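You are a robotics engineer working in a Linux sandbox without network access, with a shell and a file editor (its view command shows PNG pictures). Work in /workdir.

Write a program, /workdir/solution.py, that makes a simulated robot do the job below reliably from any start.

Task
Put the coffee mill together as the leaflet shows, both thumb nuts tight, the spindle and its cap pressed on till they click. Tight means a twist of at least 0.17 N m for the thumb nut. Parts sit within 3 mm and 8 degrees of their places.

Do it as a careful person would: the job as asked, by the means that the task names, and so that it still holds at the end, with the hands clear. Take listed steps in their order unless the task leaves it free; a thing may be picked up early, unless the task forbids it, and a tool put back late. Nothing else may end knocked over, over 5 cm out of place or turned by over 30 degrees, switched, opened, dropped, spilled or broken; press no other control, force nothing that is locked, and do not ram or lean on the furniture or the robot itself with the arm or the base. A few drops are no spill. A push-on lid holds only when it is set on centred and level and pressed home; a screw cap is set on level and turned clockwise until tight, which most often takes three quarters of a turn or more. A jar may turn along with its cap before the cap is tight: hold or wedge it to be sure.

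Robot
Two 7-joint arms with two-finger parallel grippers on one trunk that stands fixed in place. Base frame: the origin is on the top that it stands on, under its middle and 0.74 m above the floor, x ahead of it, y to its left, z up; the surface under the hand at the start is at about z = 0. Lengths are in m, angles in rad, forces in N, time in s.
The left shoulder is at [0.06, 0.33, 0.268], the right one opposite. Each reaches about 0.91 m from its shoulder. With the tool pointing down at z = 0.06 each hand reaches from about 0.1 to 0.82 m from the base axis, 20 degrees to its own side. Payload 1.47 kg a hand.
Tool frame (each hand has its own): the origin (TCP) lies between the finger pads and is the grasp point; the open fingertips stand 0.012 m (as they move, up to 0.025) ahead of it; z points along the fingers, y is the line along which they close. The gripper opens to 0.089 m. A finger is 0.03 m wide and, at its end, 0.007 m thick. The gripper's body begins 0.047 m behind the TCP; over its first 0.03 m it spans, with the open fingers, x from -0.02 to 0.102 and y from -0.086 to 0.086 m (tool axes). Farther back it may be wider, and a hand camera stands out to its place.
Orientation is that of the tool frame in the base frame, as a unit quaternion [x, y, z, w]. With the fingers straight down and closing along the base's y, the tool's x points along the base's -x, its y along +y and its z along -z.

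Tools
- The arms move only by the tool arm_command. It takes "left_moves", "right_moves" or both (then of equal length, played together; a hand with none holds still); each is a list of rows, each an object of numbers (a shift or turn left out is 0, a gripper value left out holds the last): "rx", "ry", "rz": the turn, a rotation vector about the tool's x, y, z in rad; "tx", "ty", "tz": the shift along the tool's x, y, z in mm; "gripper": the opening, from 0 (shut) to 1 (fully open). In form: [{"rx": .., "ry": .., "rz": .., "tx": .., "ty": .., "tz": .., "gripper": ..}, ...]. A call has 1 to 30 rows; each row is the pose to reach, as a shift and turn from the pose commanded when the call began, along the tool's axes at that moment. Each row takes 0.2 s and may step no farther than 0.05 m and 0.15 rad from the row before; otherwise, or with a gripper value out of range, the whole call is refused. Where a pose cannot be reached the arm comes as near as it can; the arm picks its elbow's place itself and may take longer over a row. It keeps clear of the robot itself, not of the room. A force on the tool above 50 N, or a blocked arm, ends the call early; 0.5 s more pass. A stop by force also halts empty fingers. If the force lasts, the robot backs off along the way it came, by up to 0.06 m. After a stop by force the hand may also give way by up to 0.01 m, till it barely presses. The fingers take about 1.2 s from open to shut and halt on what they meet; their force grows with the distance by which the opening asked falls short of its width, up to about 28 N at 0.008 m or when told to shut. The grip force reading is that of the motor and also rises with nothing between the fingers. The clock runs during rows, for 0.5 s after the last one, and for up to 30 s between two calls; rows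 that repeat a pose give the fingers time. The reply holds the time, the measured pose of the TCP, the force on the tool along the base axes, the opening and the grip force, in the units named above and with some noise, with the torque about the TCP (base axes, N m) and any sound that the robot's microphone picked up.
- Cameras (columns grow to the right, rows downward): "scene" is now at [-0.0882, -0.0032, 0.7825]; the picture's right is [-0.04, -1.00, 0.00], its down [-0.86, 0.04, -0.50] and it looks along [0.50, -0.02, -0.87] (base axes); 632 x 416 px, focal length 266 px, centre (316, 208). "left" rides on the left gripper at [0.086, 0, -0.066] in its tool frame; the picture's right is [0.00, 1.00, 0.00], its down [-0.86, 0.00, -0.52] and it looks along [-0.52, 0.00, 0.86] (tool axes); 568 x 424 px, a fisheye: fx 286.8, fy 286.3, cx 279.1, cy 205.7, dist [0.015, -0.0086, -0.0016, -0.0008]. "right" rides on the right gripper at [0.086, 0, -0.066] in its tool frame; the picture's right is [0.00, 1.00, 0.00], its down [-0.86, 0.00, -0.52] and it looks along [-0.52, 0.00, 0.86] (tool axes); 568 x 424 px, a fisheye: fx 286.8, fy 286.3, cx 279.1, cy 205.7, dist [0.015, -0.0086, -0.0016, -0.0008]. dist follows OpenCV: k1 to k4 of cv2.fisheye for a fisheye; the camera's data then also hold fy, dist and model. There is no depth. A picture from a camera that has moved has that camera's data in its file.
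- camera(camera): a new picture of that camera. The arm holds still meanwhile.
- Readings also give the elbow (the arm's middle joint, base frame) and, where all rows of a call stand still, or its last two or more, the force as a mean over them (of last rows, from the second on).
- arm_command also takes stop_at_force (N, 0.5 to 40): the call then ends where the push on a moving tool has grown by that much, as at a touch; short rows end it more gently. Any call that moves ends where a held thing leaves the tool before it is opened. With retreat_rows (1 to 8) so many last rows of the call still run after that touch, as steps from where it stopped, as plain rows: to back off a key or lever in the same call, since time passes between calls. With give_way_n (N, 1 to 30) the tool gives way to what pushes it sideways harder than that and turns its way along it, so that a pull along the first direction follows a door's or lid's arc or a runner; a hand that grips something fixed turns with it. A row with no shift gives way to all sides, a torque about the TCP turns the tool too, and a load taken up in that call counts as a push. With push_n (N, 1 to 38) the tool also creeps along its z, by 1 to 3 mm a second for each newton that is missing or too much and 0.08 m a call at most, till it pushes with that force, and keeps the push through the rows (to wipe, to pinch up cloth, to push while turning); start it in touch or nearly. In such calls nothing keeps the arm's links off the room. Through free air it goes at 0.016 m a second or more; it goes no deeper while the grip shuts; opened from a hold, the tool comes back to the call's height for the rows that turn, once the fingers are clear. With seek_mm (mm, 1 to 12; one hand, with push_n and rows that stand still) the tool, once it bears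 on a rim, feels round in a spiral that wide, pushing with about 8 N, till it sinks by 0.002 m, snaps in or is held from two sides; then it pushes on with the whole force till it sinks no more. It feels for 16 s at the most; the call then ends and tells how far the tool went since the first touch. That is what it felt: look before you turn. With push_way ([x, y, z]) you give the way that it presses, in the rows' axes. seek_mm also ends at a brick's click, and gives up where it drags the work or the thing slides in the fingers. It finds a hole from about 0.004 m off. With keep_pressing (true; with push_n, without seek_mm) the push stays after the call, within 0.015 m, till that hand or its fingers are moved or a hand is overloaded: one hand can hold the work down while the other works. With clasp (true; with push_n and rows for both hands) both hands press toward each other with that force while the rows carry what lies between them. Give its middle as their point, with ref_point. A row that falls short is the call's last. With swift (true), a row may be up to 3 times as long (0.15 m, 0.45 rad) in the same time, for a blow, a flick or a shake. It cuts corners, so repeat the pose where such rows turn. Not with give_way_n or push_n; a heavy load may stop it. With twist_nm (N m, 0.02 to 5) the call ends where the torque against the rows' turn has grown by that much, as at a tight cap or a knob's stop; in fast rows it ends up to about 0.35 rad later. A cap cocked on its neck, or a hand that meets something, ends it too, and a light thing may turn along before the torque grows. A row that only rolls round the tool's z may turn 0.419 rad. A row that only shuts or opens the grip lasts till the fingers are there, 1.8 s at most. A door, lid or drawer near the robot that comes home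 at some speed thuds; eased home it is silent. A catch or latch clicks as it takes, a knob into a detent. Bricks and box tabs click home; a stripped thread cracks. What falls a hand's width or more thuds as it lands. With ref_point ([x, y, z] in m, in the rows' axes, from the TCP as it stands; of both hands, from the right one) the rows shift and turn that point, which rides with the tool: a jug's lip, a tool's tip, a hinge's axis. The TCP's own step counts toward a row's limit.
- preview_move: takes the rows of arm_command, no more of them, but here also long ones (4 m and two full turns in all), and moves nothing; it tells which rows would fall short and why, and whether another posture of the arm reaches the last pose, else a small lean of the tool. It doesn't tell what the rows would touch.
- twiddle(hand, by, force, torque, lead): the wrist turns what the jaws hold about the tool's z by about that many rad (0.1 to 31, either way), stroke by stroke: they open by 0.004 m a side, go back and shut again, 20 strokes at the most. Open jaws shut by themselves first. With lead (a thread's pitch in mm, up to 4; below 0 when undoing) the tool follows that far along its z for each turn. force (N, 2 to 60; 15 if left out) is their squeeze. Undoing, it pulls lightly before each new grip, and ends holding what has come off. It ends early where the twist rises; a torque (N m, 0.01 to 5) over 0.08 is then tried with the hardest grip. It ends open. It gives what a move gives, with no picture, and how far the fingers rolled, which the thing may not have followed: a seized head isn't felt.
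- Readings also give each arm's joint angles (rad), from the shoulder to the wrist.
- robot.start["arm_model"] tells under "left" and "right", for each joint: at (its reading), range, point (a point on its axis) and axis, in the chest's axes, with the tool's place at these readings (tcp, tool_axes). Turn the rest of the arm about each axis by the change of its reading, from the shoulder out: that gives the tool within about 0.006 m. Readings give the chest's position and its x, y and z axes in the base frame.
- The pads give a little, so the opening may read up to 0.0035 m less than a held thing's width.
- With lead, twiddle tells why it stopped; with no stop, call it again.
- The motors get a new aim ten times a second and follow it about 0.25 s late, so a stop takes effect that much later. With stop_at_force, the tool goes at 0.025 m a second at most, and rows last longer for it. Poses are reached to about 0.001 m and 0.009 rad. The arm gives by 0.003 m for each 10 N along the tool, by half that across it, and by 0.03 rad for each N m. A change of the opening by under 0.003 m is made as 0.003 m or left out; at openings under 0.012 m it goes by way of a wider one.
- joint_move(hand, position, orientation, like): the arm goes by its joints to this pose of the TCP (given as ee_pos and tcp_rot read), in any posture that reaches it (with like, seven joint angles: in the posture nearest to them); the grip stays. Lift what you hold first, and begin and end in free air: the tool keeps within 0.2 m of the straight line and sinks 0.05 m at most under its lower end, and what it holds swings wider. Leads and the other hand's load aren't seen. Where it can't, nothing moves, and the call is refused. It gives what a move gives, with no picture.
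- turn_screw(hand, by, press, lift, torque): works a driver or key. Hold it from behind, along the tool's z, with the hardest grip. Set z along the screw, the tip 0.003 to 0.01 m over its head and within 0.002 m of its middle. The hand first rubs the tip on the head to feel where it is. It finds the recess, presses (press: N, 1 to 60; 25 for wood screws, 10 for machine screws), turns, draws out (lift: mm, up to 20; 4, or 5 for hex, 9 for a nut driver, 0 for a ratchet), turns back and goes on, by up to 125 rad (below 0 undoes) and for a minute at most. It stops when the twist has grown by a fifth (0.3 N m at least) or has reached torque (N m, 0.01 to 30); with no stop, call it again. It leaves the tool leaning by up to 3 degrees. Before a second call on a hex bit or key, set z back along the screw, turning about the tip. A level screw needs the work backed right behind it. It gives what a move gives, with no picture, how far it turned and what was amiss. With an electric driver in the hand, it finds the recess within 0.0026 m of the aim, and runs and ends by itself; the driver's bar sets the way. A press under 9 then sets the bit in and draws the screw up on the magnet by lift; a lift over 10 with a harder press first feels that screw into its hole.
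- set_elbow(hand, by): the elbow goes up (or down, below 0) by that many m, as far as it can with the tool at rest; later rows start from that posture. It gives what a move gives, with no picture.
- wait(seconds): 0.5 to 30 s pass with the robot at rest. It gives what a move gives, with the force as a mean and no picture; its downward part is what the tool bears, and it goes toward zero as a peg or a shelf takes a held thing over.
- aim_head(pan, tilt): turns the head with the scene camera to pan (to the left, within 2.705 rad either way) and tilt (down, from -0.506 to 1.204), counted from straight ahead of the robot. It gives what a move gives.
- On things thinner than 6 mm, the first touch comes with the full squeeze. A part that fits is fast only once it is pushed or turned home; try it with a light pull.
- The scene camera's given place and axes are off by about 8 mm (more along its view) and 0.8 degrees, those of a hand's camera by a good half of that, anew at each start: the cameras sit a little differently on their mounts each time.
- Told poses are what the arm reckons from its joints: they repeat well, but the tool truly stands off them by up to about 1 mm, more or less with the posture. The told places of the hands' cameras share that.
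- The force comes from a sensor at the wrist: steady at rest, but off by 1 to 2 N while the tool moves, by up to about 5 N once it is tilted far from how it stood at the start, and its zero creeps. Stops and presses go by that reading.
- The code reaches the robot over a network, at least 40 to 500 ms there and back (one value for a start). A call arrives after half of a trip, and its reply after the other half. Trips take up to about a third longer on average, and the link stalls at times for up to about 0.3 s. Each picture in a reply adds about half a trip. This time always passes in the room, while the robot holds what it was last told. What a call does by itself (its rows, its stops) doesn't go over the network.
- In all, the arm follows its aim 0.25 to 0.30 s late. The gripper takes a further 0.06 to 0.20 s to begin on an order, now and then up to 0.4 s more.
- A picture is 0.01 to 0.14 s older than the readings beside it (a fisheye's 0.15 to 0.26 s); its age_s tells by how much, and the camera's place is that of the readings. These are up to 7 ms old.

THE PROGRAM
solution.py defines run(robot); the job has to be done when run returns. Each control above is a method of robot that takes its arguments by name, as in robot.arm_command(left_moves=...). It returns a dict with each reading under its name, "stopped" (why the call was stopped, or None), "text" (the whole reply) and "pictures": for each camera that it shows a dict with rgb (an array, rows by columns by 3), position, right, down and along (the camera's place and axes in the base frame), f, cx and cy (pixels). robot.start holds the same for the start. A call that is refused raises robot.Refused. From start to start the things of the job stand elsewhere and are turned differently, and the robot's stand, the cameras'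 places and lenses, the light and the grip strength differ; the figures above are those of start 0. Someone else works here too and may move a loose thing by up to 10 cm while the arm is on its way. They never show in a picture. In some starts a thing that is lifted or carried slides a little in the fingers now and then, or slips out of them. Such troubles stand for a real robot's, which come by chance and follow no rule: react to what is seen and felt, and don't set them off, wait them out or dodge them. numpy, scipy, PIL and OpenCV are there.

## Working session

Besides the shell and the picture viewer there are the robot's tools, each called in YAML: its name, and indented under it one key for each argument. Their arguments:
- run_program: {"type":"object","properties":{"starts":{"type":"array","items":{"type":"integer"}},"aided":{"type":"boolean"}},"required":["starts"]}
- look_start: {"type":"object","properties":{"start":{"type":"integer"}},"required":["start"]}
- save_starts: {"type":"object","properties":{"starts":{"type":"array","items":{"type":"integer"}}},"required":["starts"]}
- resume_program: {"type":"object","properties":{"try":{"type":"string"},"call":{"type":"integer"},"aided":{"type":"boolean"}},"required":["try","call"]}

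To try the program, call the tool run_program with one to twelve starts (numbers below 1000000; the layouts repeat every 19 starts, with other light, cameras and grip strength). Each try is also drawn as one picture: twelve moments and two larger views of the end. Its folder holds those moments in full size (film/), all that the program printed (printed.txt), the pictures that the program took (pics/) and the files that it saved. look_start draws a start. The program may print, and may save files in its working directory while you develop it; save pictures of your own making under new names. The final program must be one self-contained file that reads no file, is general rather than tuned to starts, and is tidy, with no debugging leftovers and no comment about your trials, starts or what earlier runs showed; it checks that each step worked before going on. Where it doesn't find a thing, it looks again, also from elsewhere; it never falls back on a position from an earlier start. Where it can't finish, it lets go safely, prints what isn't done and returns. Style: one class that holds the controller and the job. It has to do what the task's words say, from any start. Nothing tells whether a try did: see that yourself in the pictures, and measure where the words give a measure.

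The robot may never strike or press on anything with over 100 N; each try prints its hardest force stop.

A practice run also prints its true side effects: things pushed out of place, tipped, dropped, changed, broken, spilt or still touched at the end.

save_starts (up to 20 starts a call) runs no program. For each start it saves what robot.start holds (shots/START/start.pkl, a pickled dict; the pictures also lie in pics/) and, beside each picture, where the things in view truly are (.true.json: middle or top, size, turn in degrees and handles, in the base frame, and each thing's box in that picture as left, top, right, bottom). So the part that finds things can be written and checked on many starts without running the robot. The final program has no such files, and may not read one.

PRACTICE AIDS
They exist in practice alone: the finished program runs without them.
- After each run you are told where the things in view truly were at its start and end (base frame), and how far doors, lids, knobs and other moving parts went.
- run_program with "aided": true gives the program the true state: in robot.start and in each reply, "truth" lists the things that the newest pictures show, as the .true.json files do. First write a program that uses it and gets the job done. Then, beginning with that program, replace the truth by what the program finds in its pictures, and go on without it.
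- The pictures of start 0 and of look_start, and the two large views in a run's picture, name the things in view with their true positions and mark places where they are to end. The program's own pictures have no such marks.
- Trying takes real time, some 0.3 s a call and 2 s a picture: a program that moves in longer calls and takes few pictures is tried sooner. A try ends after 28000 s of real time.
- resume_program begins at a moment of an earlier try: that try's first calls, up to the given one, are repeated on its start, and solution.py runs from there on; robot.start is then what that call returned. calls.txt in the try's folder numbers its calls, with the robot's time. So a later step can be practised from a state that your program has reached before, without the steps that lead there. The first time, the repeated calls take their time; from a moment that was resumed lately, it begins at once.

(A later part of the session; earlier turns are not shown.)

```bash
cd /workdir; cat src/h_find.py src/i_parts.py src/j_search.py
```

```text
    # ------------------------------------------------------------ the room and the case

    def overview(self):
        """A picture of the whole table from the head, with both hands out of the way."""
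        for hand in HANDS:
            self.park(hand, 300)
        self.call("aim_head", pan=0.0, tilt=1.08)
        self.call("wait", seconds=0.5)
        view = make_view(self.call("camera", camera="scene")["pictures"]["scene"], "scene")
        view.camera = view.told
        return view

    def find_room(self, view):
        """Finds the table and the leaflet roughly, in the head's picture."""
        found = []
        for kind, ahead, turns_by in (("table", 300, (-2, 0, 2)), ("leaflet", 480, range(-9, 10, 3))):
            poses = [pose((ahead, 0, 0), turn(EZ * a * DEG)) for a in turns_by]
            rough = best_match([view], SHAPES[kind], poses, grid((160, 260), 7), 1.5)
            found.append(fit([view], SHAPES[kind], rough.pose, sliding(10, 0.05), (4, 2)).pose)
        self.place_room(*found)

    def refine_room(self, views):
        found = []
        for kind, T in (("table", self.table), ("leaflet", self.leaflet)):
            seen = sorted(views, key=lambda v: -len(traces(v, SHAPES[kind], T).points) / length(
                apply(T, SHAPES[kind].hull) - v.camera[:3, 3]).min())[:8]
            poses = [T @ spin(EZ * a * DEG) for a in (-1.5, 0, 1.5)]
            rough = best_match(seen, SHAPES[kind], poses, grid(36, 3), 1.5)
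            found.append(fit(seen, SHAPES[kind], rough.pose, sliding(4, 0.02), (4, 2)).pose)
            print("  room", kind, step_between(T, found[-1])[[0, 1, 5]] * [1, 1, 57], found[-1][:2, 3], round(rough.score, 2))
        self.place_room(*found)

    def place_room(self, table, leaflet):
        """Sets up the walls, which stand along the table's far and left edges, and the leaflet."""
        self.table, self.leaflet = table, leaflet
        self.room = FLOOR + [moved(slab, pose(table[:3, 3])) for slab in SURROUNDINGS]
        sheet = block((-3, 60), (-214, 214), (-30, 306), "paper")
        prop = block((60, 195), (-214, 214), (0, 110), "paper")
        self.fixtures[:1] = [moved(body([*placed([sheet], spin(EY * 29.3 * DEG)), prop], 12), leaflet)]

    def spot_case(self, view):
        """The case's rough pose, from the green patch whose edges suit it best."""
        shifts = grid((330, 480), 5) + [350, 0, 0]
        colour = np.log(sample(view.rgb, project(view, (shifts + 45 * EZ).reshape(193, -1, 3))) + 14)
        green = (colour[..., 1] - np.maximum(colour[..., 0], colour[..., 2] - 0.03) > 0.02).astype(np.float32)
        green = cv2.blur(green, (23, 23)).ravel()
        green[apply(inverse(self.leaflet), shifts)[:, 0] > -40] *= 0.5
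        at = shifts[np.argmax(green)]
        poses = [pose(at, turn(EZ * a * DEG)) for a in range(0, 180, 5)]
        return best_match([view], SHAPES["case"], poses, grid(30, 3), 0).pose

    def case_in(self, view, near, reach):
        """The case's pose in one hand's view, near a pose or its quarter turn."""
        poses = [near @ spin(EZ * (a + b) * DEG) for a in (0, 90) for b in range(-9, 10, 3)]
        rough = best_match([view], SHAPES["case"], poses, grid(reach, 3), 1.5).pose
        return fit([view], SHAPES["case"], rough, [6, 6, 6, 0.02, 0.02, 0.05], (4, 3, 2))

    def calibrate(self, hand, views):
        """Finds how the hand's camera truly sits, from views of the case from several sides."""
        corners = SHAPES["case"].points[::25]
        seen = [(view, self.case_in(view, self.case, 24)) for view in views]
        marks = []
        for view, found in seen:
            T = found.pose if found.pose[:3, 0] @ self.case[:3, 0] > 0 else found.pose @ spin(EZ * np.pi)
            marks.append(project(view, apply(T, corners)))

        def unpack(x):
            return nudged(self.case, np.r_[x[:2], 0, 0, 0, x[2]]), nudged(np.eye(4), x[3:])

        def misses(x):
            T, error = unpack(x)
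            pixels = [project(recamera(view, error), apply(T, corners)) for view in views]
            return np.r_[np.ravel(np.array(pixels) - marks) / 3, x[3:] / LENS_SLACK]

        T, error = unpack(optimize.least_squares(misses, np.zeros(9), loss="soft_l1").x)
        found = fit([recamera(view, error) for view in views], SHAPES["case"], T, sliding(3, 0.02), (3, 2, 2),
                    lens=LENS_SLACK)
        self.mount[hand] = self.mount[hand] @ error @ found.error @ ROUNDING
        self.case = found.pose
        for view in views:
            view.camera = view.tool @ self.mount[hand]
        return found.support

    def study_case(self, hand):
        """Looks at the case from five sides and sets the hand's camera right by it."""
        middle = self.case[:3, 3] + 60 * EZ
        views = self.look_at(hand, middle, 260, heading_of(middle - shoulder(hand)), 20 * DEG)
        if not views:
            raise Trouble("no place to look at the case from")
        self.case = upright(self.case_in(views[0], self.case, 30).pose)
        for side, slant, distance, aside in ((90, 55, 220, 0), (10, 25, 190, 60), (-90, 55, 220, 0),
                                             (190, 35, 280, -110)):
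            side = heading_of(self.case[:3, 0]) + side * DEG
            target = middle + aside * level_way(side + np.pi / 2) - 0.4 * abs(aside) * level_way(side)
            views += self.look_at(hand, target, distance, side, slant * DEG)
        if self.calibrate(hand, views) < 0.25:
            raise Trouble("the case was not seen well")
        return views

    def find_opening(self, views):
        """Turns the case's frame so that its -y is the side where the wall is darker in the middle."""
        def wall(xs):
            return np.array(list(itertools.product(xs, [-52], (16, 22, 28, 34))))

        patches = wall((-20, -10, 0, 10, 20)), wall((-45, -37, 37, 45))
        shades = []
        for T in (self.case, self.case @ spin(EZ * np.pi)):
            total, weight = -0.2, 1.0
            for view in views:
                middle, flanks = (apply(T, p) for p in patches)
                eye, points = view.camera[:3, 3], np.r_[middle, flanks]
                seen = in_picture(view, project(view, points)) & ~hidden(self.screens(view), points, eye)
                if seen.mean() > 0.7 and length(eye - T[:3, 3]) < 450:
                    tone = tints(sample(view.rgb, project(view, points)[None]))[0, :, 0]
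                    inner = np.arange(len(points)) < len(middle)
                    share = 6 * (unit(eye - middle.mean(0)) @ -T[:3, 1]) ** 2
                    total += share * (np.median(tone[seen & inner]) - np.median(tone[seen & ~inner]))
                    weight += share
            edges = sum(agreement(v, SHAPES["case"], T, np.zeros((1, 3)))[0] for v in views)
            print("  opening", round(total / weight, 2), round(weight, 1), round(edges, 2))
            shades.append(total / weight - 2 * edges)
        if shades[1] < shades[0]:
            self.case = self.case @ spin(EZ * np.pi)
    # ------------------------------------------------------------ finding boards and parts

    def learn_wood(self, views):
        """Takes each camera's picture of the table's wood as the measure for its colours."""
        spots = apply(self.table, grid((300, 450), 25))
        for hand in HANDS:
            pixels = [(view, project(view, spots)) for view in views if view.hand == hand]
            seen = np.concatenate([tints(sample(v.rgb, p[None]))[0, in_picture(v, p, 40)] for v, p in pixels])
            self.wood[hand] = np.median(seen[(seen[:, 1] > 0.03) & (seen[:, 2] < -0.06)], 0)
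        for view in views:
            view.wood = self.wood[view.hand]

    def screens(self, view):
        """The solids that may hide a loose part from a view."""
        return view.blinds + [s for o in (*FRAME, *self.fixtures[:1], *self.mill()) for s in o.solids]

    def table_cells(self):
        return apply(self.table, grid((388, 592), 4) + 14 * EZ).reshape(-1, 195, 3)

    def table_map(self, views, stuff):
        """For each cell of the table, the odds that this stuff lies there."""
        cells = self.table_cells()
        total, weights = 0, 0.01
        for view in views:
            if "cells" not in view.fields:
                eye, pixels, coarse = view.camera[:3, 3], project(view, cells), cells[::3, ::3]
                free = ~hidden(self.screens(view), coarse.reshape(-1, 3), eye).reshape(coarse.shape[:2])
                free = cv2.erode(cv2.resize(free.astype(np.float32), cells.shape[1::-1]), None) > 0.99
                sharpness = (300 * eye[2] / length(cells - eye) ** 2) ** 4
                view.fields["cells"] = pixels, np.minimum(sharpness, 3) * free * in_picture(view, pixels, 8)
            pixels, weight = view.fields["cells"]
            total, weights = total + weight * sample(likeness(view, stuff), pixels), weights + weight
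        return total / weights

    def views_of(self, point, views, count):
        """The views that show a point best, from different sides."""
        views = [v for v in views if in_picture(v, project(v, point), 25)]
        around = point + [[0, 0, 0], [9, 9, 0], [-9, 9, 0], [0, -12, 0]]
        views = [v for v in views if not hidden(self.screens(v), around, v.camera[:3, 3]).any()]
        chosen = []
        while views and len(chosen) < count:
            def cost(view):
                way = view.camera[:3, 3] - point
                alike = sum(max(0, 0.5 - angle_between(way, v.camera[:3, 3] - point)) for v in chosen)
                return length(way) * (1 + alike + max(0, angle_between(way, EZ) - 0.7))
            costs = [cost(view) for view in views]
            if chosen and min(costs) > 620:
                break
            chosen.append(views.pop(int(np.argmin(costs))))
        return chosen

    def find_boards(self, views):
        """Finds the two blue boards, and the parts that are still on their stands."""
        cells = self.table_cells()
        labels, count = ndimage.label(ndimage.binary_opening(self.table_map(views, "blue") > 0.5, iterations=2))
        sizes = ndimage.sum_labels(labels > 0, labels, range(1, count + 1))
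        patches = [cells[labels == k + 1, :2] for k in np.argsort(sizes)[::-1][:2] if sizes[k] > 1200]
        if len(patches) == 1 and len(patches[0]) > 4500:
            halves = patches[0][:, 1] > np.median(patches[0][:, 1])
            patches = [patches[0][halves], patches[0][~halves]]
        for patch in patches:
            (x, y), _, angle = cv2.minAreaRect(patch.astype(np.float32))
            seen = self.views_of(np.array([x, y, 8]), views, 4)
            poses = [pose((x, y, 0), turn(EZ * (angle + a + b) * DEG)) for a in (0, 90) for b in (-4, -2, 0, 2, 4)]
            T = best_match(seen, SHAPES["board"], poses, grid(15, 3), 1.5).pose
            T = fit(seen, SHAPES["board"], T, sliding(4, 0.03), (4, 2)).pose
            options = []
            for kind, half in itertools.product(STANDS, (0, np.pi)):
                board = T @ spin(EZ * half)
                parts = [self.settle(k, board @ pose(at), views, on_stand=True) for k, at in STANDS[kind].items()]
                score = sum(agreement(v, SHAPES[kind], board, np.zeros((1, 3)))[0] for v in seen) / len(seen)
                options.append((score + 0.3 * max(p.score for p in parts), kind, board, parts))
            _, kind, board, parts = max(options, key=lambda option: option[0])
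            self.boards.append(board)
            self.fixtures.append(moved(part_body(kind), board))
            self.loose += [part for part in parts if part.score > 0.35]

    def settle(self, kind, T, views, on_stand=False):
        """A part as the views show it near a pose; one that is all but level is taken as level."""
        thing = SHAPES[kind]
        views = self.views_of(apply(T, thing.middle), views, 4)
        if not views:
            return Record(kind=kind, pose=T, score=0.0, views=[], level=False, sure=False)
        about = 1e-4 if thing.round else 0.15
        level, doubt = on_stand, 0.2 * (len(views) == 1)
        if not on_stand:
            T = fit(views, thing, T, [4, 4, 3, 0.25, 0.25, about], (4, 3, 2)).pose
            hull, tilt = apply(T, thing.hull), angle_between(T[:3, 2], EZ)
            under = self.ground(hull)
            level = tilt < (0.05 if np.ptp(under) else 0.3) and abs(hull[:, 2].min() - under.max()) < 4.5
            if level:
                T = pose(apply(T, thing.middle), upright(T)[:3, :3]) @ pose(-thing.middle)
                T[2, 3] = under.max()
            else:
                steady = np.ptp(under) > 0 or tilt > 2.9 or abs(tilt - np.pi / 2) < 0.35
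                doubt += (0.04 if steady else 0.15) + 0.05 * max(0, abs((hull[:, 2] - under).min()) - 1.2)
                if thing.round:
                    T = pose(T[:3, 3], turn(EZ * heading_of(T[:3, 2])) @ turn(EY * tilt))
        if level:
            T = fit(views, thing, T, sliding(2.5, about / 3), (3, 2)).pose
        score = float(rating(views, kind, T)[0] - doubt)
        return Record(kind=kind, pose=T, score=score, views=views, level=level,
                      sure=on_stand or (level and score > 0.72 and len(views) > 1))

    def match(self, kind, at, views, tilts):
        """The part of this kind, resting on the ground near a point, that suits the views best."""
        thing = SHAPES[kind]
        seen = self.views_of(at, views, 2 + thing.round)
        if not seen:
            return self.settle(kind, pose(at), [])
        found, size = [], length(thing.hull - thing.middle).max()
        for axes in attitudes(kind, tilts):
            T = pose(at, axes) @ pose(-thing.middle)
            shifts, hull = grid(6 + 0.6 * size, 1.8 + size / 40), apply(T, thing.hull[::len(thing.hull) // 40 + 1])
            rests = (self.ground(hull + shifts[:, None]) - hull[:, 2]).max(1)
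            shifts[:, 2] = rests if thing.round else (rests + self.ground(at + shifts) - hull[:, 2].min()) / 2
            scores = rating(seen, kind, T, shifts, 0.6 + size / 70)
            found.append((scores.max(), shifted(T, shifts[np.argmax(scores)])))
        chosen = []
        for _, T in sorted(found, key=lambda item: -item[0]):
            if len(chosen) < 3 and all(length(step_between(T, other)[3:]) > 0.3 for other in chosen):
                chosen.append(T)
        return max((self.settle(kind, T, views) for T in chosen), key=lambda part: part.score)

    def candidates(self, kind, views, count):
        """Points where the table shows a patch of a part's stuff and size that nothing known explains."""
        thing, cells = SHAPES[kind], self.table_cells()
        stuff = thing.solids[0].stuff
        odds = self.table_map(views, stuff)
        if kind == "ring":
            odds = np.maximum(odds, self.table_map(views, "dark"))
        x, y, _ = np.moveaxis(apply(inverse(self.leaflet), cells), -1, 0)
        odds[(np.abs(y) < 222) & (np.abs(x - 20) < 30)] = 0
        for known in self.loose:
            hull = apply(known.pose, SHAPES[known.kind].hull)
            if known.kind != "spindle" or not known.level:
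                marks = apply(inverse(self.table), hull)[:, :2] / 4 + np.array(odds.shape[::-1]) // 2
                cv2.fillConvexPoly(odds, cv2.convexHull(marks.round().astype(np.int32)), 0)
        size = max(thing.solids[0].half[1], 7) / 4
        odds[:5] = odds[-5:] = odds[:, -5:] = 0
        response = cv2.GaussianBlur(odds, (0, 0), 0.6 * size) - cv2.GaussianBlur(odds, (0, 0), 1.8 * size)
        if thing.round and kind != "spindle":
            xx, xy, yy = (ndimage.gaussian_filter(odds, 0.8 * size, order) for order in ((0, 2), (1, 1), (2, 0)))
            response -= 0.5 * size ** 2 * np.hypot(xx - yy, 2 * xy)
        for _ in range(count):
            best = np.unravel_index(np.argmax(response), response.shape)
            if response[best] > 0.04:
                yield cells[best]
            response[length(cells - cells[best]) < 6 * size + 12] = 0

    def missing(self):
        kinds = [step.kind for name, step in STEPS.items() if name not in self.built]
        for part in (*self.loose, *filter(None, self.held.values())):
            if part.kind in kinds:
                kinds.remove(part.kind)
        return kinds

    def admit(self, parts, least):
        """Takes the best of the parts found as known, if they are missed and stand in no other's place."""
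        for part in sorted(parts, key=lambda p: -p.score):
            inside = apply(part.pose, np.concatenate(list(innards(part.kind).values())))
            taken = any(length(middle_of(p) - middle_of(part)) < 16
                        or np.mean(depth_in_any(placed(SHAPES[p.kind].solids, p.pose), inside) > 0) > 0.2
                        for p in self.loose)
            if part.score > least and part.kind in self.missing() and not taken:
                self.loose.append(part)

    def find_parts(self, views):
        """Looks for the missing parts in the views: first standing as they should, then any way round."""
        found = []
        for kind in sorted(set(self.missing()), key=lambda k: SHAPES[k].round):
            found += [self.match(kind, at, views, (0,)) for at in self.candidates(kind, views, 3 + (kind == "nut"))]
        self.admit(found, 0.78)
        for kind in sorted(set(self.missing())):
            for at in self.candidates(kind, views, 4):
                found += [self.match(kind, at, views, tilts) for tilts in ((0,), odd_tilts(kind))]
        self.admit(found, 0.5)
        print("  known", [(p.kind, round(p.score, 2), round(angle_between(p.pose[:3, 2], EZ) / DEG)) for p in self.loose if not p.sure], "missing", self.missing())
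    # ------------------------------------------------------------ searching

    def scan(self, hand, places):
        """Views from above of places on the hand's side of the table."""
        return [view for x, y, heading, slant in places for view in self.look_at(
            hand, (x, y * SIDE[hand], 0), 320, heading * DEG * SIDE[hand], slant * DEG)]

    def survey(self):
        """Finds the room, the case, the boards and the parts."""
        for hand in HANDS:
            self.draw_in(hand)
        view = self.overview()
        self.find_room(view)
        self.case = self.spot_case(view)
        views = []
        for hand in HANDS:
            views += self.study_case(hand) + self.scan(hand, MAIN_PLACES)
        self.refine_room(views)
        self.find_opening(views)
        self.learn_wood(views)
        self.find_boards(views)
        self.find_parts(views)
        self.unseen = []

    def look_round(self, point, distance, slant, count, subject=()):
        """Views of a point from different sides, by the hand that is nearer to it."""
        views = []
        for hand in sorted(HANDS, key=lambda h: length(shoulder(h) - point) + 400 * bool(self.held[h])):
            while len(views) < count:
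                heading = heading_of(point - shoulder(hand)) + (-0.9, 0.9, 2.5)[len(views) % 3]
                more = self.look_at(hand, point, distance, heading, slant * DEG, views, subject)
                if not more:
                    break
                views += more
        return views

    def lose(self, part):
        self.loose = [p for p in self.loose if p is not part]
        self.last_seen[part.kind] = middle_of(part)

    def fetch(self, name):
        """The loose part for a step; one that is missing is sought where it last was, then everywhere."""
        kind, views = STEPS[name].kind, []
        for places in (None, MAIN_PLACES, FAR_PLACES):
            if any(p.kind == kind for p in self.loose):
                break
            if places:
                views += [view for hand in HANDS for view in self.scan(hand, places)]
            elif kind in self.last_seen:
                views += self.look_round(self.last_seen[kind] * [1, 1, 0], 300, 22, 2)
            if views:
                self.find_parts(views)
        parts = [p for p in self.loose if p.kind == kind]
        if not parts:
            raise Trouble("the " + kind + " was not found")
        return min(parts, key=lambda p: (not p.level, length(middle_of(p) - self.case[:3, 3])))

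    def inspect(self, part):
        """Looks at a part from near by, to learn for sure what it is and how it lies."""
        at = middle_of(part)
        views = self.look_round(at, 150 + 1.5 * length(SHAPES[part.kind].hull).max(), 35, 3, [part])
        self.lose(part)
        found = [self.settle(part.kind, part.pose, views)]
        for kind in set(self.missing()) | {part.kind}:
            if kind == part.kind or SHAPES[kind].solids[0].stuff == SHAPES[part.kind].solids[0].stuff and SHAPES[kind].round:
                found += [self.match(kind, at, views, tilts) for tilts in ((0,), odd_tilts(kind))]
        print("  inspected", [(p.kind, round(p.score, 2), round(angle_between(p.pose[:3, 2], EZ) / DEG)) for p in found])
        best = max(found, key=lambda p: p.score + 0.1 * (p.kind == part.kind))
        best.sure = True
        self.admit([best], 0.45)
```

```bash
cd /workdir; cat src/k_handle.py; echo ==========; cat src/l_work.py
```

```text
    # ------------------------------------------------------------ planning a grip

    def site(self, hand, kind, T, way_in, spare, turns=None, without=()):
        """A place where a hand is to close on a part or let it go.

        way_in lists the shifts through which the hand comes, spare the openings beyond the waist
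        that it may have, and turns the changes of the part's pose that do as well.
        """
        return Record(hand=hand, kind=kind, pose=T, way_in=way_in, spare=spare, turns=turns or turnings(kind),
                      reach={}, obstacles=self.obstacles(hand, without))

    def upright_site(self, hand, kind, T, rise, spare=(9, 5), **options):
        way_in = [h * EZ for h in np.linspace(rise, 0, int(rise / 14) + 2)]
        return self.site(hand, kind, T, way_in, spare, **options)

    def place_site(self, hand, name, without=()):
        step = STEPS[name]
        if name != "drawer":
            rise = step.entry - step.pose[2, 3] + 18
            return self.upright_site(hand, step.kind, self.seat(name), rise, without=without)
        way_in = [self.case[:3, :3] @ by for by in ((0, -55, 60), (0, -55, 30), (0, -55, 0), (0, -28, 0), (0, 0, 0))]
        return self.site(hand, name, self.drawer_at(HALF_OUT), way_in, (9,), without=without)

    def seat(self, name):
        """The pose in which a part is to sit."""
        return self.case @ (self.built["crank"].pose @ GRIP_SEAT if name == "grip" else STEPS[name].pose)

    def drawer_at(self, out, up=0.0):
        return self.case @ shifted(STEPS["drawer"].pose, (0, -out, up))

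    def stance(self, site, grip):
        """The best way to stand at a site with this grip, or None."""
        goals = [site.pose @ turned @ grip.pose for turned in site.turns]
        if (grip.side, grip.lean) not in site.reach:
            plans = [T[2, 2] < -0.5 and self.posture(
                site.hand, [shifted(T, by) for by in (site.way_in[0] + 70 * EZ, site.way_in[0], 0 * EZ)],
                site.obstacles) for T in goals]
            site.reach[grip.side, grip.lean] = sorted((plan.cost, k) for k, plan in enumerate(plans) if plan)
        best = None
        for awkward, k in site.reach[grip.side, grip.lean]:
            if best and best.cost < awkward + 0.12:
                break
            poses = [shifted(goals[k], by) for by in site.way_in]
            for extra in site.spare:
                opening = round(WAISTS[site.kind][0] + extra)
                if clearance(hand_body(opening), poses[-1:], site.obstacles, 1) < 0.4:
                    continue
                gap = clearance(hand_body(opening), poses, site.obstacles[1:], 8)
                cost = awkward + 0.8 / (max(gap, 0) + 0.6) + 0.04 * (site.spare[0] - extra)
                if gap >= 0.4 and (best is None or cost < best.cost):
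                    above = [shifted(poses[0], h * EZ) for h in (40, 80, 130)]
                    if clearance(hand_body(opening), above, site.obstacles, 10) >= 10:
                        best = Record(cost=cost, turn=site.turns[k], opening=opening, goal=goals[k], first=poses[0])
                if gap > 3:
                    break
        return best

    def plan(self, part, target, choices=None, without=()):
        """The hand and grip with which a part is best taken from where it lies to a site, or None."""
        best = None
        for rank, hand in enumerate(sorted(HANDS, key=lambda h: length(shoulder(h) - part.pose[:3, 3]))):
            extra = 0.4 * rank + 2.0 * self.setbacks[hand]
            source = self.upright_site(hand, part.kind, part.pose, 55, (14, 9, 6), without=without)
            site = target(hand)
            for grip in choices or grips(part.kind):
                if best and best.cost < grip.cost + extra + 0.3:
                    break
                pick = self.stance(source, grip)
                place = pick and self.stance(site, grip)
                if place and (best is None or grip.cost + extra + pick.cost + place.cost < best.cost):
                    best = Record(cost=grip.cost + extra + pick.cost + place.cost, hand=hand, grip=grip,
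                                  pick=pick, place=place, site=site)
        return best

    def ground(self, points):
        """The height of the table or board under points."""
        over = [np.all(np.abs(apply(inverse(T), points)[..., :2]) < BOARD.half[:2], -1) for T in self.boards]
        return 2 * BOARD.half[2] * np.any([np.zeros(np.shape(points)[:-1], bool), *over], 0)

    def drawer_path(self):
        """The drawer at places along its way into the case."""
        return [self.drawer_at(out, 0.5) for out in np.linspace(HALF_OUT + 55, 0, 6)]

    def free_spots(self, part):
        """Flat, free places within easy reach where a part could be set down, the best ones first."""
        things = [*self.fixtures, *FRAME, *self.mill(),
                  *[moved(part_body(p.kind), p.pose) for p in self.loose if p is not part]]
        if "drawer" not in self.built:
            things += [moved(part_body("drawer"), T) for T in self.drawer_path()]
        spots = grid((160, 440), 20) + [340, 0, 0]
        gaps = spatial.cKDTree(np.concatenate([t.points[:, :2] for t in things])).query(spots[:, :2])[0]
        gaps -= length(SHAPES[part.kind].hull[:, :2]).max()
        reach = np.min([length(spots - shoulder(hand) * [1, 1, 0]) for hand in HANDS], 0)
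        cost = (length(spots - part.pose[:3, 3]) / 250 + np.abs(reach - 300) / 100 + 40 / np.clip(gaps, 1, 60)
                + np.maximum(0, 190 - length(spots - self.case[:3, 3])) / 50)
        cost[(gaps < 8) | (apply(inverse(self.leaflet), spots)[:, 0] > -50)] = np.inf
        spots[:, 2] = self.ground(spots)
        for _ in range(4):
            spot = spots[np.argmin(cost)]
            if np.isfinite(cost.min()):
                yield spot
            cost[length(spots - spot) < 90] = np.inf

    def rest_site(self, hand, part, spot, lying):
        """A site just over a spot, for the part upright or on its side and turned any way."""
        T = pose(spot + 3 * EZ)
        if lying:
            hull = SHAPES[part.kind].hull
            T = T @ pose((-hull[:, 2].mean(), 0, hull[:, 0].max()), turn(EY * np.pi / 2))
        turns = [inverse(T) @ pose(spot, turn(EZ * a * DEG)) @ pose(-spot) @ T @ spin(EZ * roll)
                 for a in range(0, 360, 15) for roll in ((0, np.pi) if lying else (0,))]
        return self.upright_site(hand, part.kind, T, 45, (12, 7), turns=turns, without=[part])

    def plan_aside(self, part):
        """A plan to set a part down on a free spot: upright or, if it stands on its head, lying."""
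        on_head = part.pose[2, 2] < -0.5
        for spot in self.free_spots(part):
            plan = self.plan(part, lambda hand: self.rest_site(hand, part, spot, on_head), grips(part.kind, on_head))
            if plan:
                return plan
        return None

    def next_move(self, name, part):
        """The part to move next and its plan: to its seat if that can be done, else out of the way."""
        def straight(*without):
            return self.plan(part, lambda hand: self.place_site(hand, name, [part, *without]), without=without)

        others = [p for p in self.loose if p is not part]
        if name == "drawer":
            for other in others:
                if clearance(part_body(name), self.drawer_path(), [moved(part_body(other.kind), other.pose)]) < 5:
                    return other, self.plan_aside(other), False
        plan = straight()
        if plan:
            return part, plan, True
        for other in sorted(others, key=lambda p: length(p.pose[:3, 3] - self.seat(name)[:3, 3]))[:2]:
            if name == "drawer" and straight(other):
                return other, self.plan_aside(other), False
        for mover in [part, *sorted(others, key=lambda p: length(p.pose[:3, 3] - part.pose[:3, 3]))[:2]]:
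            plan = self.plan_aside(mover)
            if plan:
                return mover, plan, False
        return part, None, False
==========
    # ------------------------------------------------------------ taking and setting down

    def locate(self, part, view):
        """Brings a part's pose up to date from the view before the grip; tells whether it is still there."""
        thing, before = SHAPES[part.kind], part.pose
        about = 1e-4 if thing.round else 0.05
        if part.level:
            shifts = grid(7, 1)
            T = shifted(before, shifts[np.argmax(rating([view], part.kind, before, shifts, 1.0) - 0.01 * length(shifts))])
            part.pose = fit([view], thing, T, sliding(2, about), (3, 2)).pose
        else:
            part.pose = fit([view, *part.views], thing, before, [2, 2, 2, 0.1, 0.1, about], (3, 2)).pose
        score, off = rating([view], part.kind, part.pose)[0], step_between(before, part.pose)
        print("  located", part.kind, off[:3], round(score, 2), round(part.score, 2))
        return score > min(0.45, 0.45 * part.score) and length(off[:3]) < 3.5 and length(off[3:]) < 0.1

    def close_in(self, hand, goal):
        """Comes down to goal, slowly at the end; tells whether nothing was in the way."""
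        return (self.glide(hand, shifted(goal, 30 * EZ)) and not self.follow(
            hand, [shifted(goal, h * EZ) for h in (25, 20, 15, 11, 7, 3.5, 0)], stop_at_force=6)["stopped"]
            or self.is_at(hand, goal, 1.5))

    def take(self, part, plan):
        hand, width = plan.hand, WAISTS[part.kind][0]
        self.set_fingers(hand, plan.pick.opening)
        self.travel(hand, plan.pick.first, [plan.pick.goal])
        there = self.locate(part, self.look(hand))
        part.sure = False
        if not there:
            self.lose(part)
            raise Trouble("the " + part.kind + " is no longer where it was")
        goal = part.pose @ plan.pick.turn @ plan.grip.pose
        if not self.close_in(hand, goal):
            raise Trouble("something is in the way of the " + part.kind)
        self.set_fingers(hand, 0)
        off = step_between(goal, self.tool(hand))
        print("  grasp off", off[:3], "opening", round(self.opening(hand), 1), width)
        if not width - 4 < self.opening(hand) < width + 2.5:
            self.set_fingers(hand, plan.pick.opening)
            raise Trouble("the fingers did not close on the " + part.kind)
        self.lose(part)
        self.held[hand] = Record(kind=part.kind, hold=inverse(plan.grip.pose @ pose(off[:3] * [1, 0, 1])),
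                                 exact=part.level, grip=plan.grip)
        self.held[hand].first = None
        self.look(hand)
        if not self.glide(hand, shifted(self.tool(hand), 55 * EZ), pace=14):
            raise Trouble("the " + part.kind + " caught on something")

    def refit_hold(self, hand, view):
        """Sees how the part truly sits between the fingers, where it may have slid or swung."""
        part, thing = self.held[hand], SHAPES[self.held[hand].kind]
        T, about = view.tool @ part.hold, 0.06 if part.kind == "crank" else 1e-4
        waist = pose(np.mean(WAISTS[part.kind][1:]) * EZ)
        near = fit([view], thing, T, [1.5, 0.7, 0.4, 1e-4, 0.008 if part.exact else 0.03, about], (4, 3, 2)).pose
        shifts = grid(9, 1)[:, [0, 2, 1]] @ T[:3, :3].T
        found = [near]
        for angle in np.array([0, -5, 5, -10, 10, -17, 17]) * DEG:
            swung = T @ waist @ spin(angle * EY) @ inverse(waist)
            found.append(shifted(swung, shifts[np.argmax(rating([view], part.kind, swung, shifts, 1.5))]))
        rough = max(found[1:], key=lambda F: rating([view], part.kind, F, blur=1.5)[0])
        far = fit([view], thing, rough, [3, 0.7, 3, 1e-4, 0.08, about], (4, 3, 2)).pose
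        scores = [rating([view], part.kind, F)[0] for F in (near, far)]
        print("  in hand", *[step_between(T, F)[[0, 1, 2, 4, 5]] * [1, 1, 1, 57, 57] for F in (near, far)], np.array(scores))
        part.exact &= scores[1] < scores[0] + 0.25
        part.hold = inverse(view.tool) @ (far if scores[1] > scores[0] + 0.25 else near)

    def height_over(self, hand, goal):
        return self.tool(hand)[2, 3] - goal[2, 3]

    def lower(self, hand, goal, force=4.0, beyond=3.0):
        """Goes straight down to goal and a little beyond, till it touches; gives the height left."""
        top = self.height_over(hand, goal) - 2
        heights = np.linspace(top, -beyond, int(np.clip((top + beyond) / 3, 2, 30)))
        self.follow(hand, [shifted(goal, h * EZ) for h in heights], stop_at_force=force)
        return self.height_over(hand, goal)

    def push_down(self, hand, force, rows=4, **options):
        way = self.tool(hand)[:3, :3].T @ -EZ
        return self.play(hand, [np.zeros(6)] * rows, push_n=force, push_way=way.tolist(), **options)

    def let_go(self, hand, opening, rise):
        self.held[hand] = None
        self.set_fingers(hand, opening)
        self.glide(hand, shifted(self.tool(hand), rise * EZ), pace=20)

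    def set_down(self, hand, site, stance):
        """Puts the held part on a free spot."""
        part, T = self.held[hand], site.pose @ stance.turn
        self.travel(hand, stance.first, [stance.goal])
        self.refit_hold(hand, self.look(hand))
        self.lower(hand, T @ inverse(part.hold), 2.5, 5)
        T = self.tool(hand) @ part.hold
        self.let_go(hand, stance.opening, 50)
        self.loose.append(Record(kind=part.kind, pose=T, score=0.0, views=[], level=False, sure=False))

    def put_away(self, hand):
        """Sets whatever a hand holds down on a free spot."""
        held = self.held[hand]
        part = Record(kind=held.kind, pose=self.tool(hand) @ held.hold)
        for spot in self.free_spots(part):
            site = self.rest_site(hand, part, spot, held.kind == "spindle" or held.grip.pose[2, 2] > 0)
            stance = self.stance(site, held.grip)
            if stance:
                return self.set_down(hand, site, stance)
        raise Trouble("no free spot for the " + held.kind)

    # ------------------------------------------------------------ fitting parts to the case

    def mill_solids(self, hand, view, without=()):
        """The parts on the case and in the hand, which may hide things from a view."""
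        held = self.held[hand]
        solids = [s for o in self.mill(without)[1:] for s in o.solids]
        return solids + (placed(SHAPES[held.kind].solids, view.tool @ held.hold) if held else [])

    def refit_case(self, hand, view):
        found = fit([view], SHAPES["case"], self.case, sliding(2, 0.01), (4, 2, 2), self.mill_solids(hand, view))
        print("  case", step_between(self.case, found.pose)[[0, 1, 5]] * [1, 1, 57], round(found.support, 2))
        if found.support < 0.22:
            self.case_in_doubt = True
            raise Trouble("the case is not where it was")
        self.case = found.pose

    def find_case_again(self):
        views = self.look_round(self.case[:3, 3] + 60 * EZ, 330, 22, 2)
        poses = [self.case @ spin(EZ * a * DEG) for a in range(-44, 45, 4)]
        rough = best_match(views, SHAPES["case"], poses, grid(110, 4), 1.5).pose
        self.case = fit(views, SHAPES["case"], rough, sliding(4, 0.05), (4, 3, 2)).pose
        self.case_in_doubt = False

    def thread_on(self, name, plan):
        """Brings the held part down onto its seat; gives the tool's pose at which it sits home."""
        hand, step = plan.hand, STEPS[name]
        entry = step.entry - step.pose[2, 3]
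        slack = {"spindle": 3.5, "cap": 3.5}.get(name, 2.0)

        def goal():
            return self.seat(name) @ plan.place.turn @ inverse(self.held[hand].hold)

        self.travel(hand, shifted(goal(), (entry + 18) * EZ), [goal()])
        for _ in range(3):
            for again in (True, False):
                view, before = self.look(hand), goal()
                self.refit_hold(hand, view)
                self.refit_case(hand, view)
                if not again or self.is_at(hand, shifted(goal(), (entry + 18) * EZ), 3.5):
                    break
                self.glide(hand, shifted(goal(), (entry + 18) * EZ))
            for heights in ((14, 10), (6.5, 3)):
                self.follow(hand, [shifted(goal(), (entry + h) * EZ) for h in heights])
            self.snapped = False
            left = self.lower(hand, goal(), beyond=3 if self.held[hand].exact else 7)
            print("  left", round(left, 1), self.force(hand))
            for _ in range(3):
                if left > slack and not self.snapped:
                    before = left
                    self.push_down(hand, 8, seek_mm=4)
                    left = self.height_over(hand, goal())
                    print("  sought", step_between(goal(), self.tool(hand))[:3], self.snapped)
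                    if left > before - 1.5:
                        break
            if self.snapped or left <= slack + 2 * (not self.held[hand].exact):
                return goal()
            self.glide(hand, shifted(self.tool(hand), (entry + 18 - left) * EZ), pace=12)
        raise Trouble("the " + step.kind + " would not go on")

    def check_seat(self, hand, name):
        """Sees that a part that was let go sits in its place."""
        step, seat, view = STEPS[name], self.seat(name), self.look(hand)
        others = placed(SHAPES["case"].solids, self.case) + self.mill_solids(hand, view, [name])
        about = 1e-4 if SHAPES[step.kind].round else 0.08
        found = fit([view], SHAPES[step.kind], seat, [0.7, 0.7, 2, 0.01, 0.01, about], (5, 3, 2), others)
        off = step_between(seat, found.pose)
        print("  seated", off[[0, 1, 2, 5]] * [1, 1, 1, 57], round(found.support, 2), found.count)
        self.built[name] = Record(kind=step.kind, pose=inverse(self.case) @ seat @ spin(off[5] * EZ))

    def press_home(self, hand, name, opening, rise):
        """Presses the spindle or its cap till it clicks: in the grip, or else with shut fingers from above."""
        for force in (10, 14, 18):
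            if not self.snapped:
                self.push_down(hand, force)
        print("  pressed", self.snapped, self.force(hand))
        self.let_go(hand, opening, rise)
        if not self.snapped:
            top = pose(self.seat(name)[:3, 3] + SHAPES[name].hull[:, 2].max() * EZ, tool_axes(0))
            goals = [top @ spin(EZ * a * DEG) @ pose((0, 0, -tip_reach(0))) for a in range(0, 360, 30)]
            self.built[name] = STEPS[name]
            hand, goal = self.easiest(hand, goals)
            self.rise(hand)
            self.set_fingers(hand, 0)
            self.travel(hand, shifted(goal, 30 * EZ), [goal])
            self.lower(hand, goal)
            for force in (20, 30):
                if not self.snapped:
                    self.push_down(hand, force, 6)
            print("  pressed on top", self.snapped, round(self.height_over(hand, goal), 1))
            self.glide(hand, shifted(self.tool(hand), 30 * EZ))
            self.set_fingers(hand, 50)
        return hand

    def easiest(self, first, goals):
        """The hand, first of all this one, and the goal that it reaches best from above."""
        for hand in sorted(HANDS, key=lambda h: h != first):
            obstacles = self.obstacles(hand)
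            plans = [(self.posture(hand, [shifted(T, 60 * EZ), T], obstacles), T) for T in goals
                     if clearance(hand_body(40), [shifted(T, 30 * EZ)], obstacles, 5) >= 5]
            plans = [(plan.cost + 0.1 * length(plan.joints - self.joints(hand)), T) for plan, T in plans if plan]
            if plans:
                return hand, min(plans, key=lambda item: item[0])[1]
        raise Trouble("no hand gets there")

    def screw(self, hand, name, turns):
        """Turns a thumb nut down its post by so many turns or till it is tight; tells whether it is."""
        nut = self.built[name]
        top = self.case @ nut.pose @ pose(5 * EZ, tool_axes(0)) @ pose((0, 0, -tip_reach(24)))
        hand, goal = self.easiest(hand, [top @ spin(EZ * a * DEG) for a in range(0, 360, 15)])
        self.set_fingers(hand, 38)
        self.travel(hand, shifted(goal, 45 * EZ), [goal])
        before = self.case
        self.refit_case(hand, self.look(hand))
        if not self.close_in(hand, self.case @ inverse(before) @ goal):
            raise Trouble("something is in the way of the thumb nut")
        self.set_fingers(hand, 0)
        if abs(self.opening(hand) - WAISTS["nut"][0]) > 3:
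            del self.built[name]
            self.last_seen["nut"] = self.case[:3, 3]
            self.set_fingers(hand, 38)
            raise Trouble("the thumb nut is not on its post")
        angle, tight = 2 * np.pi * turns, False
        while angle > 0.2 and not tight:
            reply = self.call("twiddle", hand=hand, by=float(min(angle, 31)), torque=TIGHT, lead=PITCH)
            rolled = reply["fingers rolled"]
            angle -= max(rolled, 1.0)
            nut.pose = shifted(nut.pose, -PITCH * rolled / (2 * np.pi) * EZ)
            tight = "torque asked" in str(reply["stopped"])
            print("  twiddled", name, rolled, reply["strokes"], reply["stopped"], round(nut.pose[2, 3], 2))
        self.let_go(hand, 38, 45)
        return tight

    def slide_drawer_in(self, plan):
        hand = plan.hand

        def goal(out, up):
            return self.drawer_at(out, up) @ plan.place.turn @ inverse(self.held[hand].hold)

        start = HALF_OUT + 55
        self.travel(hand, goal(start, 45), [goal(HALF_OUT, 0)])
        for _ in range(2):
            view = self.look(hand)
            self.refit_hold(hand, view)
            self.refit_case(hand, view)
            if not self.follow(hand, [goal(start, up) for up in (35, 25, 15, 8, 2.5)], stop_at_force=6)["stopped"]:
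                self.follow(hand, [goal(out, 2.5) for out in np.linspace(start - 3, HALF_OUT, 14)], stop_at_force=5)
            print("  in", step_between(goal(HALF_OUT, 2.5), self.tool(hand))[:3], self.force(hand))
            if self.is_at(hand, goal(HALF_OUT, 2.5), 4):
                self.lower(hand, goal(HALF_OUT, 0), 3)
                self.let_go(hand, plan.place.opening, 45)
                self.built["drawer"] = Record(kind="drawer", pose=inverse(self.case) @ self.drawer_at(HALF_OUT))
                return
            self.glide(hand, goal(start, max(2.5, self.height_over(hand, goal(start, 0)))), pace=10)
            self.glide(hand, goal(start, 45))
        raise Trouble("the drawer would not go in")

    def push_drawer_home(self, hand):
        """Pushes the drawer's knob with shut fingers till the drawer stops."""
        self.set_fingers(hand, 0)
        inward, axes = self.case[:3, 1], self.tool(hand)[:3, :3]
        points = hand_body(0).points @ axes.T
        height = 21 - points[:, 2].min()
        front = (points[points[:, 2] + height < 36] @ inward).max()

        def pusher(out, up=0.0):
            knob = apply(self.drawer_at(out), SHAPES["drawer"].hull[:, 0].min() * EX)
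            return pose(knob * [1, 1, 0] - front * inward + (height + up) * EZ, axes)

        out = HALF_OUT + 9
        self.glide(hand, pusher(out, 45))
        self.follow(hand, [pusher(out, up) for up in (30, 15, 6, 0)], stop_at_force=6)
        for force in (4, 9):
            if out > 2.5:
                self.follow(hand, [pusher(o) for o in np.linspace(out - 3, -8, int(out / 3) + 3)], stop_at_force=force)
                out = (pusher(0)[:3, 3] - self.tool(hand)[:3, 3]) @ inward
                print("  pushed", round(out, 1), self.force(hand))
        self.follow(hand, [pusher(out + 8, up) for up in (0, 25, 60)])
        self.built["drawer"] = STEPS["drawer"]
        if abs(out) > 4:
            raise Trouble("the drawer did not go home")

    # ------------------------------------------------------------ the job

    def advance(self, name):
        """Does the next thing that a step needs: a closer look, a part moved aside, or the fitting itself."""
        if self.case_in_doubt:
            self.find_case_again()
        part = self.fetch(name)
        if not part.sure:
            return self.inspect(part)
        part, plan, final = self.next_move(name, part)
        if not part.sure:
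            return self.inspect(part)
        if plan is None:
            part.sure = False
            raise Trouble("no grip was found for the " + part.kind)
        print(name, "|", part.kind, final, plan.hand, plan.grip.lean, plan.grip.height, plan.grip.aside, round(plan.cost, 1))
        hand = self.busy = plan.hand
        self.take(part, plan)
        if not final:
            return self.set_down(hand, plan.site, plan.place)
        if name == "drawer":
            self.slide_drawer_in(plan)
            return self.push_drawer_home(hand)
        self.thread_on(name, plan)
        rise = max(STEPS[name].entry - STEPS[name].pose[2, 3] + 10, 25)
        if name in ("spindle", "cap"):
            hand = self.press_home(hand, name, plan.place.opening, rise)
        else:
            self.let_go(hand, plan.place.opening, rise)
        self.check_seat(hand, name)

    def rise(self, hand):
        T = self.tool(hand)
        if T[2, 3] < 230:
            self.glide(hand, shifted(T, (230 - T[2, 3]) * EZ), pace=20)

    def recover(self):
        for hand in HANDS:
            self.rise(hand)
            if self.held[hand]:
                self.put_away(hand)

    def insist(self, work, done):
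        """Repeats a piece of work till it is done, getting over troubles on the way."""
        self.setbacks = dict.fromkeys(HANDS, 0)
        troubles = []
        for _ in range(20):
            if done():
                return
            try:
                if troubles and troubles[-1]:
                    self.recover()
                    troubles.append(None)
                work()
            except Trouble as trouble:
                print("  TROUBLE", trouble, self.now["time_s"])
                self.setbacks[self.busy] += "way for" in str(trouble) or "met" in str(trouble)
                troubles.append(trouble)
                if sum(map(bool, troubles)) > 6:
                    raise
        raise Trouble("too many tries")

    def do_step(self, name):
        self.insist(lambda: self.advance(name), lambda: name in self.built)
        if name == "first nut":
            self.screw(self.busy, name, THREAD_TURNS - 0.6)
        if name == "second nut":
            for nut, turns in ((name, THREAD_TURNS + 2), ("first nut", 2), (name, 1)):
                self.screw(self.busy, nut, turns)
```

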